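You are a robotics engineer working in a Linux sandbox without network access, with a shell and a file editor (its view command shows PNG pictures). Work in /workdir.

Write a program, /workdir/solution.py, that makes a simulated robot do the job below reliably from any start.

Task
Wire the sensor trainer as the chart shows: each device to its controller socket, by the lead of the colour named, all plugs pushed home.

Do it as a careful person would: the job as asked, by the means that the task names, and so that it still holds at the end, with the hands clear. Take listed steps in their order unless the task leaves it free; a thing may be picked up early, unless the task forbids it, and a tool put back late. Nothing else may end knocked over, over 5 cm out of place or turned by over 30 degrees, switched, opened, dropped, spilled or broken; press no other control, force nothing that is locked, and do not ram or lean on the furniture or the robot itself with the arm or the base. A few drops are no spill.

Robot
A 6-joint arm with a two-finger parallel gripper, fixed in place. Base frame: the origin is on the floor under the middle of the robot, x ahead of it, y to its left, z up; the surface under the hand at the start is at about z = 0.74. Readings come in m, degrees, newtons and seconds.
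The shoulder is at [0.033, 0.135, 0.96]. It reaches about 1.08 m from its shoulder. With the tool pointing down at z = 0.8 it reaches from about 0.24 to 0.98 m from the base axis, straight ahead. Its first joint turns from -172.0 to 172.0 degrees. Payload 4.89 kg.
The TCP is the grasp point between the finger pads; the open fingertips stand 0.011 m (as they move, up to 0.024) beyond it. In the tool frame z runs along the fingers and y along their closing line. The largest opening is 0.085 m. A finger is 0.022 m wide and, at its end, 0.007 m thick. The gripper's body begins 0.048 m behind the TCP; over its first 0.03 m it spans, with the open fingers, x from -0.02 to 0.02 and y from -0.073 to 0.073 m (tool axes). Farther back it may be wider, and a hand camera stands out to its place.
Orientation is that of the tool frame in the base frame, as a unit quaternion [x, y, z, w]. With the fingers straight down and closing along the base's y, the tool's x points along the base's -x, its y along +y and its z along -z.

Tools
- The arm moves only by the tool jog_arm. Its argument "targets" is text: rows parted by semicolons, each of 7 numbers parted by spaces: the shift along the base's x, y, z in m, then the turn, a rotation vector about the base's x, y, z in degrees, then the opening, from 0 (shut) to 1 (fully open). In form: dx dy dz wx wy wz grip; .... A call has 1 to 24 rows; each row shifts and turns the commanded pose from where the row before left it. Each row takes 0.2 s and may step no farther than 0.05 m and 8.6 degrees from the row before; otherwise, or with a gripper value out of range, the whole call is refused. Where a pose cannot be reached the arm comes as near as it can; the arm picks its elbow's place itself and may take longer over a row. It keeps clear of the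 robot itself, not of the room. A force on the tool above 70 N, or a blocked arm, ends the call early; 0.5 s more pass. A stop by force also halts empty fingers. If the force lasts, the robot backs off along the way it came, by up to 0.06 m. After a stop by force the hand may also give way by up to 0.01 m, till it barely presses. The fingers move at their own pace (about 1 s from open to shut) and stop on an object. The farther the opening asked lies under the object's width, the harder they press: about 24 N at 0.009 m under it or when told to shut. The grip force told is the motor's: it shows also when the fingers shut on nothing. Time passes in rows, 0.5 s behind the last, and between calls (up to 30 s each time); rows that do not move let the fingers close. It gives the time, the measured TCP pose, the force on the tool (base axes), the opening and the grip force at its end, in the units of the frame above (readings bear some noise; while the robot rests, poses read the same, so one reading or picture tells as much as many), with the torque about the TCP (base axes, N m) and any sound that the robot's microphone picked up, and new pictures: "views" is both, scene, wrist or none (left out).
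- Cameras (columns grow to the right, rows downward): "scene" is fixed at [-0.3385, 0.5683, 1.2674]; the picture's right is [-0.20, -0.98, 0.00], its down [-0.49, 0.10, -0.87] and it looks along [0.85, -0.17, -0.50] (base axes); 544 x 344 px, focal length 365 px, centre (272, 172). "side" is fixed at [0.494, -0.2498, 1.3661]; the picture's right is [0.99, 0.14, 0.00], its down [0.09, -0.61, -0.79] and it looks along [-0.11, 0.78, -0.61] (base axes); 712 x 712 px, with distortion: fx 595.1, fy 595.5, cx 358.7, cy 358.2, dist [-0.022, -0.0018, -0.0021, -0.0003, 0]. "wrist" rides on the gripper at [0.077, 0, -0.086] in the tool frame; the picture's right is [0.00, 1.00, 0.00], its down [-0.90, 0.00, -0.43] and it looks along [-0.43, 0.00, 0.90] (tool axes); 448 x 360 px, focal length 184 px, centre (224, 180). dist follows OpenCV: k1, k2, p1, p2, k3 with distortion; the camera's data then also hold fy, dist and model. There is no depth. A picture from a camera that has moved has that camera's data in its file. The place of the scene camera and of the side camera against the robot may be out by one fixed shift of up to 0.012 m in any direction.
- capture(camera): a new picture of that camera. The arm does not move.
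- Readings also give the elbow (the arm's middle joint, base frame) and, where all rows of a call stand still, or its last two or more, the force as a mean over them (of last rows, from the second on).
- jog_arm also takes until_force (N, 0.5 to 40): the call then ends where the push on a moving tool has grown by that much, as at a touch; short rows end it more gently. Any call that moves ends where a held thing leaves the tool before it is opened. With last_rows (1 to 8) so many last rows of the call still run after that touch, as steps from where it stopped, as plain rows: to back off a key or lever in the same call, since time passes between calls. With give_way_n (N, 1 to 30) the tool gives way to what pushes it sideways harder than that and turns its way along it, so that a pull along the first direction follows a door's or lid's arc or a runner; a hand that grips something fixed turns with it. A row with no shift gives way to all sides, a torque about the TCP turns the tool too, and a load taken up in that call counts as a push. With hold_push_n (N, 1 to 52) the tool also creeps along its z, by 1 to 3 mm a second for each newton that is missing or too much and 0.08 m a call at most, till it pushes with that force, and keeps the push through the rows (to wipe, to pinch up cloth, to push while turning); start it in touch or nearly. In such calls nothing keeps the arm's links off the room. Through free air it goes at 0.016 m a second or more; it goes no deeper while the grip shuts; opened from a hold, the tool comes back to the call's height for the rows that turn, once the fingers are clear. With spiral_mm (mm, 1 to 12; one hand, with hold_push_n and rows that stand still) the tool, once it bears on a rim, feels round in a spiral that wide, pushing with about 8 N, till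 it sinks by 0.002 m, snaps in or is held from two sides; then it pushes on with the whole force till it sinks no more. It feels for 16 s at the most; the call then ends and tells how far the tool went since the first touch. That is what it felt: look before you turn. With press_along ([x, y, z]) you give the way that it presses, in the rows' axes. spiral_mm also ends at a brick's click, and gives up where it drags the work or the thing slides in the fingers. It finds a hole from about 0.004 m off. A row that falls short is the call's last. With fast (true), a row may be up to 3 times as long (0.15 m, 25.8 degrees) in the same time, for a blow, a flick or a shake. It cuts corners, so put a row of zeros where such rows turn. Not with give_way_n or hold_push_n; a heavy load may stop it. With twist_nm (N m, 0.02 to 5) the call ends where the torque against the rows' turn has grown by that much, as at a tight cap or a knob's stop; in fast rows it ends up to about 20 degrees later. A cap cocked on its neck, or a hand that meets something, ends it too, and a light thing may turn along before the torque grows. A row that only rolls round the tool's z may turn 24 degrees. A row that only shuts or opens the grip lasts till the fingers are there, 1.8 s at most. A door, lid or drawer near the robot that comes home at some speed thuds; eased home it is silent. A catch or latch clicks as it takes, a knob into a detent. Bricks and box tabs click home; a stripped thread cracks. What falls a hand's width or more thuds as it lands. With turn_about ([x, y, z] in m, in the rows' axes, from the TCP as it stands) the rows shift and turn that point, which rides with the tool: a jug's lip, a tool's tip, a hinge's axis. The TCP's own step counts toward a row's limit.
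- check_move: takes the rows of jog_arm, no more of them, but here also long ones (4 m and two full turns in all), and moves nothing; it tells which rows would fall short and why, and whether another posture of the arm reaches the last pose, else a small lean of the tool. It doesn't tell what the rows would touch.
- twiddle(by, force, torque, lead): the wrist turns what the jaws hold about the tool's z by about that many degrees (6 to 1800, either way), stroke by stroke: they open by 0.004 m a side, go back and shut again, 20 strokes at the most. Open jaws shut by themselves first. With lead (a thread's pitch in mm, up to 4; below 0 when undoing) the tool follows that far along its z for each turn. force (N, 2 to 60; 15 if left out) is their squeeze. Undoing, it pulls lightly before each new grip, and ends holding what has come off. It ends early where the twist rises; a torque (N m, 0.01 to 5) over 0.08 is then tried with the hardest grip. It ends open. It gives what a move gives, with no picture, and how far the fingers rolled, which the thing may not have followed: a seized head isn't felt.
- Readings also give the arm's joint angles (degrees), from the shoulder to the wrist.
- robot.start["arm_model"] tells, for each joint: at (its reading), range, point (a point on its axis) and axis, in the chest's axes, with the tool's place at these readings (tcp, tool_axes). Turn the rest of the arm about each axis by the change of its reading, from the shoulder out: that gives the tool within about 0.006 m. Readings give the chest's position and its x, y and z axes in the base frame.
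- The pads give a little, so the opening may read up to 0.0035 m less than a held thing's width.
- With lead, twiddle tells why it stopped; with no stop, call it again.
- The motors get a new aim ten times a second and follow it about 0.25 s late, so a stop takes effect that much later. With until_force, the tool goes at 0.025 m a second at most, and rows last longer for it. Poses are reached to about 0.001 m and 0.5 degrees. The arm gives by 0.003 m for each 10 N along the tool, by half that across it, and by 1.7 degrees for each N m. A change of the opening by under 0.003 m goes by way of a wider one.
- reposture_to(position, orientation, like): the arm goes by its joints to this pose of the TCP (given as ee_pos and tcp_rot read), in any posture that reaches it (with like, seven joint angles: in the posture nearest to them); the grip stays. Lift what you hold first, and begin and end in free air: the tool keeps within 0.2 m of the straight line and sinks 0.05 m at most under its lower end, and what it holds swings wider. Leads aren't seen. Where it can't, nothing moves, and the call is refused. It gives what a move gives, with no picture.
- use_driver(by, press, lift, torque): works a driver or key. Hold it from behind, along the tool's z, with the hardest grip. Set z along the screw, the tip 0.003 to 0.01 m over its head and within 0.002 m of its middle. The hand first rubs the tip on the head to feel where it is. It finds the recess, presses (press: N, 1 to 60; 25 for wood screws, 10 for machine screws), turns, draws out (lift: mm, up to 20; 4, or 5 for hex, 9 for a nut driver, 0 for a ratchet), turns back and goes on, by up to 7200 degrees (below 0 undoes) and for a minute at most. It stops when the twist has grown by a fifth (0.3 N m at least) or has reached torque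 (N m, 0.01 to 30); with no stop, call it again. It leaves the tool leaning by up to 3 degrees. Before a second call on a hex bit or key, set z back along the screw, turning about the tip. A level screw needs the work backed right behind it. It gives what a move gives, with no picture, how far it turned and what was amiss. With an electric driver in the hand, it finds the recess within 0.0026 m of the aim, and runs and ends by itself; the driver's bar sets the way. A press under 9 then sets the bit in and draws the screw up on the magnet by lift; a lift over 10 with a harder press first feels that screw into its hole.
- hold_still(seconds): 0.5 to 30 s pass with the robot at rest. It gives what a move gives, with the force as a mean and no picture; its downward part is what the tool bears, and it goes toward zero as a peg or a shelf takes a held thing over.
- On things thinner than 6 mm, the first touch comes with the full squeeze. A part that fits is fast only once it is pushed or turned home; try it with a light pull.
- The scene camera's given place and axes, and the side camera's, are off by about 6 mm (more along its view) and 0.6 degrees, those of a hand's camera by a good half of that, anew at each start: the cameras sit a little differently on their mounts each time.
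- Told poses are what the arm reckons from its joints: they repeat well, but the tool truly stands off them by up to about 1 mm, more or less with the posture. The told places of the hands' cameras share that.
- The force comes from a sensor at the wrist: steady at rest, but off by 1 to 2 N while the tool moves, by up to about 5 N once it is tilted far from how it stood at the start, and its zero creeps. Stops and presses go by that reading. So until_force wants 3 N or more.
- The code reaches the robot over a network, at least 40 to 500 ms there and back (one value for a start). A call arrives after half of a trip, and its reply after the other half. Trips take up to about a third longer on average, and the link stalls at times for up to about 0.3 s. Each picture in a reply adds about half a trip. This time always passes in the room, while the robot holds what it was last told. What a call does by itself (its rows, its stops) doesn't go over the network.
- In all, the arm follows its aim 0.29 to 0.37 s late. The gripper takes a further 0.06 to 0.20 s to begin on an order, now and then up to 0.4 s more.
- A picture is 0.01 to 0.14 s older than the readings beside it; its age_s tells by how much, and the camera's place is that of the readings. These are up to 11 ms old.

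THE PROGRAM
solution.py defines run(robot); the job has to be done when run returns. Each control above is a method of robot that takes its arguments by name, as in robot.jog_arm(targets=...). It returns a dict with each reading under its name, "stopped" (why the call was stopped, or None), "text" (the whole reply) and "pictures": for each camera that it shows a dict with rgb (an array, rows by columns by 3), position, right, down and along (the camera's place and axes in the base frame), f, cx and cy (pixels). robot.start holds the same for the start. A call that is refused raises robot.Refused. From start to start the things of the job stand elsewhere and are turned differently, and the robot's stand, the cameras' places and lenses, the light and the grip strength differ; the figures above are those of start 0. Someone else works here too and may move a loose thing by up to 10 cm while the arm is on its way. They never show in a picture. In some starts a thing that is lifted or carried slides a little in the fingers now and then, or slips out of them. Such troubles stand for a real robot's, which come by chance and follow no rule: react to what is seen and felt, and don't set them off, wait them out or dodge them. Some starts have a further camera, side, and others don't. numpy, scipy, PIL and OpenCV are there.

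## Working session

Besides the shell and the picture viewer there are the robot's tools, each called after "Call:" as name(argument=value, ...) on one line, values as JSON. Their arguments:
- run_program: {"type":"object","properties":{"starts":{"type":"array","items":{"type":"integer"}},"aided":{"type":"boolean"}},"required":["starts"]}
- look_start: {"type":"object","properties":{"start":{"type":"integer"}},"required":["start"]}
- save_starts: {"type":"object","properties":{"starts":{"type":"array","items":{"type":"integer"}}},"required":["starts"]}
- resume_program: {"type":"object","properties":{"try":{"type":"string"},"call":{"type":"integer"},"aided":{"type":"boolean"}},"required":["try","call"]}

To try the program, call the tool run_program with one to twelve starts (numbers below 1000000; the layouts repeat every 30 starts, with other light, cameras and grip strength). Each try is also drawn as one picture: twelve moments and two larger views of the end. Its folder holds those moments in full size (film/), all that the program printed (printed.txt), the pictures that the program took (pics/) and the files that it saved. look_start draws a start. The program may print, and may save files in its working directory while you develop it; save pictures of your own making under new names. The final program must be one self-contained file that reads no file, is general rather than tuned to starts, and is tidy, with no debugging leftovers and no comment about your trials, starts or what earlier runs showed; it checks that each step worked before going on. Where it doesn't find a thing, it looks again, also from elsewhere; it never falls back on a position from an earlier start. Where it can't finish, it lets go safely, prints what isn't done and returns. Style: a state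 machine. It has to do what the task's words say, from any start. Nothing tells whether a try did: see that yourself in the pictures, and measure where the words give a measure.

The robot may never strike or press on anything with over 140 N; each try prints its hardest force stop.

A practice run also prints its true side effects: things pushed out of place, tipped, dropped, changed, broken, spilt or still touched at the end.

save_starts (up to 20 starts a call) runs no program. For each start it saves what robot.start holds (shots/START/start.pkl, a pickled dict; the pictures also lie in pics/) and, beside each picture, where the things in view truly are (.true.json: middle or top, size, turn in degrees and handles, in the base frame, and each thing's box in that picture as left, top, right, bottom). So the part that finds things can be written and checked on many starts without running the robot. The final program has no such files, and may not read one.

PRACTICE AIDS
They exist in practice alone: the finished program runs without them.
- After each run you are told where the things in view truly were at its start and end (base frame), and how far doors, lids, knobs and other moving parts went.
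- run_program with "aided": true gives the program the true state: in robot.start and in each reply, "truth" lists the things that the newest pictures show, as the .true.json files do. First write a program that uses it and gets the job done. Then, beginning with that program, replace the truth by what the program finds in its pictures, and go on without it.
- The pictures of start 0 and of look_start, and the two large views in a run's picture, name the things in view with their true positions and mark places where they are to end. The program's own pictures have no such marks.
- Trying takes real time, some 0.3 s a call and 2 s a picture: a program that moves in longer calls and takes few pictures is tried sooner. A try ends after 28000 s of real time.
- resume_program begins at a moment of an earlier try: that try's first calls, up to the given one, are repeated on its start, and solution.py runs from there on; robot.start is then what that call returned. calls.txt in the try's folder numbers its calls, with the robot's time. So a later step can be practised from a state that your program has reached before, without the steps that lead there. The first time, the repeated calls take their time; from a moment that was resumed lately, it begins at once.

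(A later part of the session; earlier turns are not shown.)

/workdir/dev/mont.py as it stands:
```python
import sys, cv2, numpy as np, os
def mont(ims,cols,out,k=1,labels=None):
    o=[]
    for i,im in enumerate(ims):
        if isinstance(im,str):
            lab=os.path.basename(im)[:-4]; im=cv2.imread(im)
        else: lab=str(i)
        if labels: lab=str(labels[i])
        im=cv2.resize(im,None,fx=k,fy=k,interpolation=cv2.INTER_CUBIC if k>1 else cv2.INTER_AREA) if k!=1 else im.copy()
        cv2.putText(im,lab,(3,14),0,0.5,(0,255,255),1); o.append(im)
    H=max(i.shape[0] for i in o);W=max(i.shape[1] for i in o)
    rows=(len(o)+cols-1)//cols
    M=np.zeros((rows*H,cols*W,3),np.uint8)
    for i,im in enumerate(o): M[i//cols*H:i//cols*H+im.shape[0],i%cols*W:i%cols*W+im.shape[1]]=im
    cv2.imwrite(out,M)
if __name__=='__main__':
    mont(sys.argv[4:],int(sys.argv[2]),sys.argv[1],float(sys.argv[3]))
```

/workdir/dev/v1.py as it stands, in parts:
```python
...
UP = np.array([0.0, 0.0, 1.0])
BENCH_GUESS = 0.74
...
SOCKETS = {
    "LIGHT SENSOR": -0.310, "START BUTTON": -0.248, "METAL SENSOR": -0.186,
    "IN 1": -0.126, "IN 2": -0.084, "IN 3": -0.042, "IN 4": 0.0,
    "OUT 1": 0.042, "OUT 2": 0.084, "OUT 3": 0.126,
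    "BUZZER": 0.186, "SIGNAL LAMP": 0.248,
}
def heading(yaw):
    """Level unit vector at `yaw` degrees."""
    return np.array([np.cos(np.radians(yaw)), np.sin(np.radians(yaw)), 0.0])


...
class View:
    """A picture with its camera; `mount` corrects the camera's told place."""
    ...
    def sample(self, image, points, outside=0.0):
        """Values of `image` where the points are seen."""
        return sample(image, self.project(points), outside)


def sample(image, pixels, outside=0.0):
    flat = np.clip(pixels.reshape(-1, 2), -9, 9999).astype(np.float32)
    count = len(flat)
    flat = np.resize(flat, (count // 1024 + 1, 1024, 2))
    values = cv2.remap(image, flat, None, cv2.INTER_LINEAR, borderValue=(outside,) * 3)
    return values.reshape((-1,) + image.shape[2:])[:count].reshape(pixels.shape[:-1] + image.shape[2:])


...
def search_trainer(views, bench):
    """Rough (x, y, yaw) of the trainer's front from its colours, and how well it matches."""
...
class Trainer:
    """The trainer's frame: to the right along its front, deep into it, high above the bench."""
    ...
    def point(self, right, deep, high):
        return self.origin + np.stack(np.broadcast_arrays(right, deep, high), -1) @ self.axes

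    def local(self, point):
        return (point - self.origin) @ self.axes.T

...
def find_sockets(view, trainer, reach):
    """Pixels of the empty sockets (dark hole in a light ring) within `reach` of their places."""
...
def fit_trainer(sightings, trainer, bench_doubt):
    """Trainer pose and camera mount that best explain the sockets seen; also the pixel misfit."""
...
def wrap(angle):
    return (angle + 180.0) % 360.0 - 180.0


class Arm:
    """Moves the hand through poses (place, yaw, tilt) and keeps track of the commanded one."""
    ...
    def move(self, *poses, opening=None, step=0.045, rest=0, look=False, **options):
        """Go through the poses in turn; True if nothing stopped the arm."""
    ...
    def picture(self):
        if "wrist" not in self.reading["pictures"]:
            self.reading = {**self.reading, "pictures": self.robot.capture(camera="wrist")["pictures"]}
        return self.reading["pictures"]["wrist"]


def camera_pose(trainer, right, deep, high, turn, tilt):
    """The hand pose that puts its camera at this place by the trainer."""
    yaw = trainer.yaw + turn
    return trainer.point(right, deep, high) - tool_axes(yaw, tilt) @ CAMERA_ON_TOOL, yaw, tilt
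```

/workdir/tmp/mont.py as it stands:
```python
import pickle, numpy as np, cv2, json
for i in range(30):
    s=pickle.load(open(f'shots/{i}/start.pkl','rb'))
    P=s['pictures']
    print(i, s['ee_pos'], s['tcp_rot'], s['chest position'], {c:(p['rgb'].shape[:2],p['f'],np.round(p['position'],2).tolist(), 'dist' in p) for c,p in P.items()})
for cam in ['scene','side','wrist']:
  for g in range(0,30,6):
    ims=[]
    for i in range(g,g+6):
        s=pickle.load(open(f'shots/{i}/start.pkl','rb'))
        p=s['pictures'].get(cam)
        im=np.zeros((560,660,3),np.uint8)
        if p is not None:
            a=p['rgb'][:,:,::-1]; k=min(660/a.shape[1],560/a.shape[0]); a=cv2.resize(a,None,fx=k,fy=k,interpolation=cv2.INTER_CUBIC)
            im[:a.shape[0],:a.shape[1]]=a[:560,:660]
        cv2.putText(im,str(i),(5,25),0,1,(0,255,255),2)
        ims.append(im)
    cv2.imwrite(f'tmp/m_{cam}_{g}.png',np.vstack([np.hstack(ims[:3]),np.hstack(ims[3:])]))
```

```bash
cd /workdir; cat > dev/logtail.py <<'E'


class _Logged:
    def __init__(self, robot):
        self._r = robot; self.start = robot.start; self.Refused = robot.Refused; self.log = [("start", {}, robot.start)]
    def __getattr__(self, name):
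        import time
        f = getattr(self._r, name)
        def g(**k):
            t = time.time(); r = f(**k); self.log.append((name, k, r))
            if "ee_pos" in r:
                print("   #%d t=%.1f" % (len(self.log) - 1, r["t"]), r["ee_pos"], "F", r.get("mean force") or r["ft_force"], "w", r["width"], " ".join("%s=%s" % (a[:6], b) for a, b in k.items() if a != "targets"), (r["stopped"] or "")[:60], r.get("heard", ""), "real %.1f" % (time.time() - t))
            else:
                print("   #%d %s" % (len(self.log) - 1, name))
            return r
        return g

_run = run
def run(robot):
    import pickle, sys, traceback
    L = _Logged(robot)
    out = sys.stdout
    sys.stdout = open("trace.txt", "w", buffering=1)
    try:
        _run(L)
    except Exception:
        traceback.print_exc(file=sys.stdout); raise
    finally:
        sys.stdout.close(); sys.stdout = out
        pickle.dump(L.log, open("log.pkl", "wb"))
        print(open("trace.txt").read().splitlines()[-1][:200])
E
for s in 0 3 25 20; do echo == $s; grep -v "^   #" runs/006_start$s/printed.txt | head -6 | cut -c1-200; done; grep -v "^   #" runs/006_start25/printed.txt | sed 's/array//g' | cut -c1-150 | tail -n +7
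cat > tmp/seq.py <<'E'
import sys,pickle; sys.path.insert(0,'dev')
from mont import mont
L=pickle.load(open(sys.argv[1]+'/log.pkl','rb'))
I=[i for i,(n,k,r) in enumerate(L) if 'wrist' in r.get('pictures',{}) and r['ee_pos'][2]>0.95 and i>5]
sel=[i for j,i in enumerate(I) if j%2==int(sys.argv[2])][:12]
mont([L[i][2]['pictures']['wrist']['rgb'][:300,:,::-1] for i in sel],4,'tmp/a.png',1.05,sel)
E
python3 tmp/seq.py runs/006_start25 1
```

```text
== 0
[ 0.555       0.521      45.40885973] 1.3096817361835082
[ 0.544       0.517      45.19307054] 1.261039757107695
12 [0.54342863 0.5184302  0.74000218] 45.139491233194654 [ 2.35274678e-08 -6.44432871e-05  4.47612395e-05  6.38098065e-05
  5.29342556e-04  7.63654733e-04] 0.011607797945487164
9 [0.54444233 0.51671829 0.74032748] 45.01313498398518 [-1.48 -0.85 -0.68 -2.54 -1.15  1.81] 0.015182166071980419
10 [0.54451596 0.51653394 0.74047425] 45.05404326173942 [-1.77 -0.77 -0.73 -2.45 -0.7   1.48] 0.02649667752375251
== 3
[ 0.733      -0.046       1.16269414] 1.0196429380658083
[ 0.75       -0.079       0.28940686] 1.1800284620995325
12 [ 0.74719    -0.07281444  0.74004388] -0.15927489934516612 [ 7.40767488e-06 -1.36769084e-03  9.23290360e-04  1.47349274e-03
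  2.50482554e-03  3.79210986e-03] 0.01599522085228955
7 [ 0.75094013 -0.07033211  0.7401849 ] 0.07732697536152511 [1.24 1.99 3.93 5.14 6.25 1.91] 0.017197421109756306
7 [ 0.75071533 -0.07050765  0.74023384] 0.18467060680137146 [0.57 2.09 3.71 6.03 7.88 0.51] 0.028056765783532
== 25
[ 0.742      -0.112       0.40972308] 1.1736490070385237
[ 0.75       -0.122       0.40972308] 1.1953309877579161
12 [ 0.75235799 -0.12107634  0.739948  ] 0.20273170354660583 [-5.22606274e-06  1.66839350e-03 -1.09342643e-03 -1.84392146e-03
  1.37133951e-03  2.04597529e-03] 0.013437944517221467
9 [ 0.74979407 -0.12062252  0.73871712] 0.18882797029149637 [ 0.62 -0.04 -2.5   0.33  1.01  1.89] 0.029875988543047072
10 [ 0.75038082 -0.12047284  0.73805175] -0.12332450129476336 [ 2.11 -0.19 -1.45  0.04 -3.45  5.13] 0.03227078789390703
== 20
[ 0.87       -0.079       0.57289005] 1.044050909128661
[ 0.902      -0.12       -0.09464337] 1.211572481871893
12 [ 0.90015204 -0.12123313  0.74003538] -0.09446035152787526 [-1.65337529e-06 -1.08537263e-03  7.33552849e-04  1.34868393e-03
  1.33787524e-04  1.97508517e-04] 0.009601760324628117
10 [ 0.89890677 -0.12139094  0.74098485] -0.15423536563577392 [ 0.21 -1.85 -0.86 -1.24 -0.88  0.48] 0.01817640289837641
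11 [ 0.89834038 -0.12109428  0.74142485] 0.10250995404161369 [-0.84 -1.89 -1.93 -0.8   3.22 -2.36] 0.034899832195932845
11 [ 0.75047929 -0.12066737  0.74012311] 0.004485294168225572 [ 1.59  1.56 -2.55  0.3  -1.9   3.74] 0.04855037853002386
yellow [(([-0.058, -0.102,  0.007]), 33, 90), (([-0.001, -0.065,  0.007]), 33, 90)]
   held [(([ 0.0133, -0.0985, -0.0431]), -23, 90), (([ 0.0003, -0.0435, -0.0001]), 0, 90)] [-0.00012729  0.00072872  0.        ]
   pushed [-0.0005 -0.0298  0.0206] None
yellow [(([-0.071, -0.094,  0.007]), -26, 90)]
   held [(([ 0.0003, -0.0435, -0.0001]), 1, 89), (([ 0.2363, -0.0285, -0.0431]), -13, 90)] [ 9.55021426e-04 -1.71285224e-04  1.00000000e-04]
   pushed [-0.0007 -0.0236  0.0214] snap
green [(([-0.346, -0.086,  0.007]), -20, 90), (([-0.282, -0.109,  0.007]), -20, 90)]
   held [(([ 0.0003, -0.0455, -0.0021]), -1, 90), (([-0.0247, -0.0955, -0.0431]), 51, 90)] [ 0.00045987 -0.00027129  0.0003    ]
   pushed [-0.001  -0.0208  0.0207] snap
green [(([-0.276, -0.068,  0.007]), 54, 90)]
   held [(([-0.2487, -0.0175,  0.0009]), 2, 89), (([ 0.0003, -0.0435, -0.0011]), 1, 90)] [7.92892027e-05 5.28715726e-04 1.00000000e-03]
   pushed [-0.0008 -0.0224  0.0198] snap
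blue [(([ 0.062, -0.043,  0.007]), -35, 90), (([ 0.118, -0.082,  0.007]), -35, 90)]
   held [(([ 0.1793, -0.0415, -0.0431]), -40, 90), (([-0.0007, -0.0445, -0.0001]), 0, 90)] [-4.30574474e-04 -1.71284660e-04  1.00000000e-04]
   pushed [-0.0008 -0.0204  0.0193] snap
blue [(([ 0.049, -0.037,  0.007]), 139, 90)]
   held [(([ 0.2353, -0.0375, -0.0431]), 139, 90), (([ 0.0593, -0.0155, -0.0001]), 0, 90)] [-0.00043527  0.00022872  0.0012    ]
   pushed [ 0.0001 -0.0141  0.0494] None
red [(([-0.18 , -0.102,  0.007]), -6, 90), (([-0.129, -0.103,  0.007]), 1, 90)]
   held [(([ 0.0003, -0.0445, -0.0001]), 0, 90), (([-0.1607, -0.0925, -0.0431]), 48, 90)] [ 1.82577095e-04  2.87158548e-05 -4.00000000e-04]
   pushed [-0.0007 -0.0213  0.0199] snap
red [(([-0.119, -0.092,  0.007]), 51, 90)]
   held [(([-2.047e-01, -1.650e-02, -1.000e-04]), 6, 90), (([-0.1937, -0.0515, -0.0431]), -150, 90)] [ 0.0001987  -0.00017128  0.0009    ]
   pushed [ 0.0003 -0.0207  0.0291] None
white [(([ 0.099, -0.208,  0.007]), 4, 90), (([ 0.166, -0.204,  0.007]), 4, 90)]
   held [(([-0.1007, -0.2025, -0.0431]), 59, 90), (([-0.0007, -0.0455, -0.0011]), 0, 90)] [-0.00030615 -0.00037128 -0.0003    ]
   pushed [-0.0006 -0.0195  0.0206] snap
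white [(([ 0.082, -0.201,  0.007]), 69, 90)]
   held [(([-0.0007, -0.0435, -0.0011]), 0, 90), (([ 0.0593, -0.0155, -0.0001]), 0, 90)] [ 8.91528798e-05 -3.71283888e-04  2.00000000e-04]
   pushed [-0.0007 -0.0219  0.0199] snap
```

View /workdir/tmp/a.png

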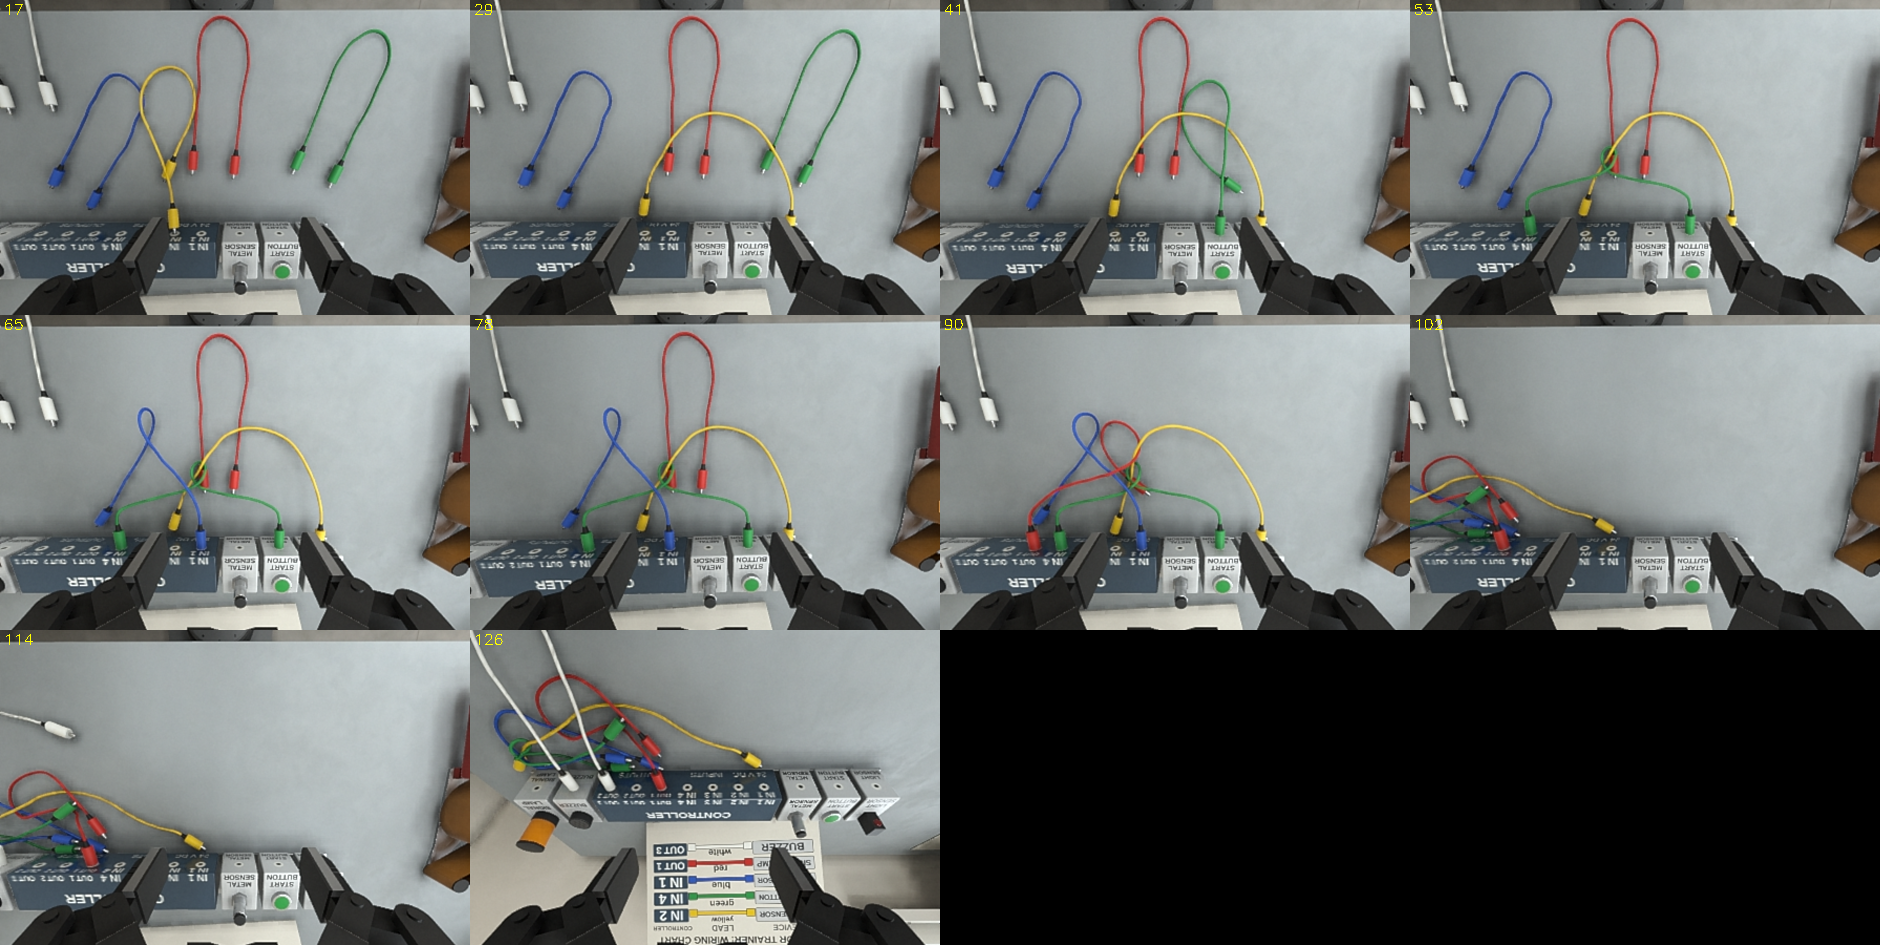

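```bash
cd /workdir; cat > tmp/t2.py <<'E'
import sys,pickle,json,time; sys.path.insert(0,'dev')
from v1 import *
from mont import mont
ims=[];TR={}
for i in range(30):
    s=pickle.load(open(f'shots/{i}/start.pkl','rb'));P=s['pictures']
    T=json.load(open(f'shots/{i}/pics/000_side.true.json'))['things']
    v=View(P['side']);p,sc=search_trainer([v],0.74)
    tr=Trainer(*p,0.74);TR[i]=p
    G=tr.point(np.arange(-0.68,0.56,0.0032)[None,:],np.arange(0.08,-0.42,-0.0032)[:,None],0.003)
    im=v.sample(v.rgb,G).astype(np.uint8)[:,:,::-1].copy()
    for s_ in SOCKETS.values(): cv2.circle(im,(int((s_+0.68)/0.0032),25),1,(255,0,255),-1)
    ims.append(im)
    o=[]
    for c in ['green','red','yellow','blue','white']:
        L=np.array([tr.local(np.array(t['centre'])) for t in T if t['name']==c+' plug']).mean(0)
        o.append('%s %4d %4d'%(c[0],L[0]*1000,L[1]*1000))
    print(i,' | '.join(o))
mont(ims,5,'tmp/a.png')
E
python3 tmp/t2.py
```

```text
0 g -303 -170 | r -201  -22 | y  -21 -106 | b  107  -80 | w  187 -162
1 g -322  -61 | r  -44 -146 | y  -18  -10 | b  132  -87 | w  254 -105
2 g -321  -99 | r -172  -47 | y  -30  -32 | b   12 -145 | w  283  -20
3 g -292  -43 | r -152  -39 | y   54  -37 | b    0  -98 | w  117 -123
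4 g -257 -132 | r -188  -53 | y  -29  -36 | b  121  -46 | w  218 -146
5 g -285  -81 | r  -89  -24 | y  -38 -104 | b  104  -38 | w  267   -3
6 g -274  -98 | r -128 -121 | y  -12  -93 | b  114  -33 | w  150 -126
7 g -281 -148 | r  -63 -182 | y  -26  -66 | b  105 -110 | w  235 -126
8 g -302 -158 | r -181  -59 | y  -39  -62 | b  114  -92 | w  225  -73
9 g -287 -126 | r -212  -53 | y  -49  -93 | b   66  -57 | w  241  -76
10 g -266 -106 | r -131  -65 | y   -5  -80 | b  109  -57 | w  255  -50
11 g -288  -87 | r -173  -93 | y   -6  -63 | b   92 -133 | w  172  -51
12 g -350  -17 | r -192  -93 | y  -35 -104 | b   39  -17 | w  270  -19
13 g -180 -159 | r -192  -62 | y  -32 -100 | b   76 -115 | w  244 -162
14 g -295 -144 | r -140 -161 | y  -28  -90 | b   99  -33 | w  262  -34
15 g -349  -40 | r -214  -42 | y  -31  -97 | b   96  -95 | w  263  -30
16 g -314 -149 | r -199  -62 | y  -44 -104 | b   66  -72 | w  218 -161
17 g -296  -37 | r -125 -112 | y    1  -50 | b  127  -69 | w  169 -165
18 g -206 -194 | r -163  -39 | y  -50  -80 | b  100 -117 | w  208  -98
19 g -266 -119 | r -209  -38 | y  -35  -52 | b   81 -119 | w  205 -112
20 g -322  -88 | r -168  -24 | y  -36  -58 | b   78  -44 | w  242  -74
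21 g -276 -210 | r -154 -156 | y  -42  -74 | b   94 -123 | w  238 -118
22 g -321 -106 | r -179  -97 | y  -23  -42 | b  100  -41 | w  247  -37
23 g -320 -112 | r -196  -82 | y  -38  -74 | b  102  -49 | w  185 -173
24 g -333  -73 | r -183  -44 | y  -11  -97 | b  108  -56 | w  270  -78
25 g -328  -91 | r -160 -101 | y  -43  -79 | b   75  -58 | w  117 -202
26 g -274 -152 | r -163 -131 | y  -38  -83 | b  103 -110 | w  251  -80
27 g -314  -25 | r -143  -95 | y   -5  -43 | b  122  -38 | w  212 -183
28 g -298  -83 | r  -65  -34 | y    8  -93 | b   76  -23 | w  150 -157
29 g -290  -56 | r -174  -63 | y  -47 -104 | b  115  -67 | w  254  -39
```

View /workdir/tmp/a.png

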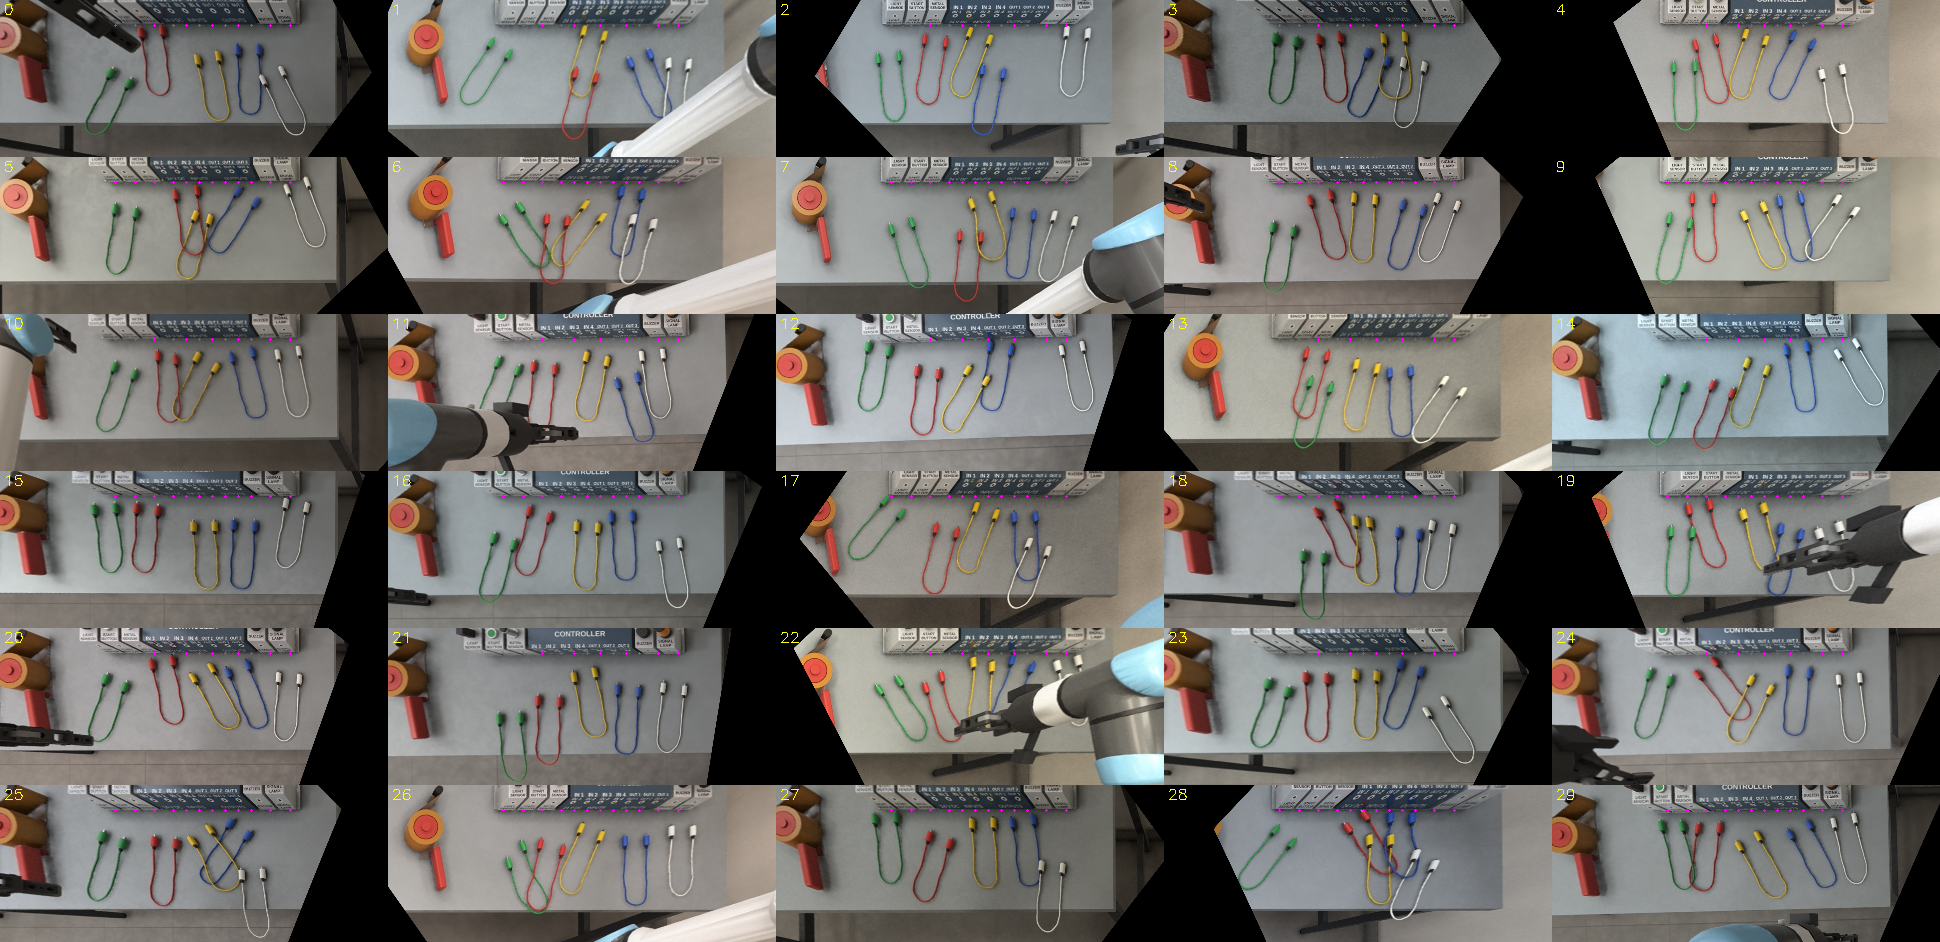

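```bash
cd /workdir; cat > dev/exp2.py <<'E'

def run(robot):
    arm = Arm(robot)
    pose, score = search_trainer([View(robot.start["pictures"]["scene"])], BENCH_GUESS)
    tr = Trainer(*pose, BENCH_GUESS); print(pose, score)
    p = camera_pose(tr, -0.03, -0.23, 0.27, 0, 30)
    arm.move(p, opening=0.085, rest=1, look=True)
    pose, score = search_trainer([View(arm.picture())], BENCH_GUESS)
    tr = Trainer(*pose, BENCH_GUESS); print(pose, score)
    S = [(arm.picture(), find_sockets(View(arm.picture()), tr, 0.016))]
    tr, mount, e = fit_trainer(S, tr, 0.0005); print(len(S[0][1]), tr.origin, tr.yaw, e)
    for v in [(-0.16, -0.14, 0.17, -30, 30), (0.10, -0.14, 0.17, 30, 30), (0, -0.12, 0.24, 0, 0)]:
        arm.move(camera_pose(tr, *v), rest=1, look=True)
        S.append((arm.picture(), find_sockets(View(arm.picture(), mount), tr, 0.008)))
        tr, mount, e = fit_trainer(S, tr, 0.003); print(len(S[-1][1]), tr.origin, tr.yaw, np.round(mount*1000,2), e)
    P = []
    for right in (-0.27, 0.0, 0.2):
        arm.move(camera_pose(tr, right, -0.18, 0.30, 0, -10), opening=0.085, rest=1, look=True)
        P += [x for x in arm.reading["truth"] if x not in P]
    for colour in ("white", "blue"):
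        pl = [x for x in P if x["name"] == colour + " plug"][0]
        c = np.array(pl["centre"]); yaw = tr.yaw + wrap(2 * (pl["yaw"] + 90 - tr.yaw)) / 2
        g = c - heading(yaw) * 0.006; g[2] = 0.7665
        arm.move((g + UP * 0.12, yaw, 15), g + UP * 0.07, opening=0.03, rest=1, look=True)
        arm.move(g + UP * 0.12)
    arm.move(camera_pose(tr, 0, -0.13, 0.25, 0, 55), opening=0.085, rest=1, look=True)
    print("end")
E
cat dev/v1.py dev/exp2.py dev/logtail.py > solution.py
```

```text
(no output)
```

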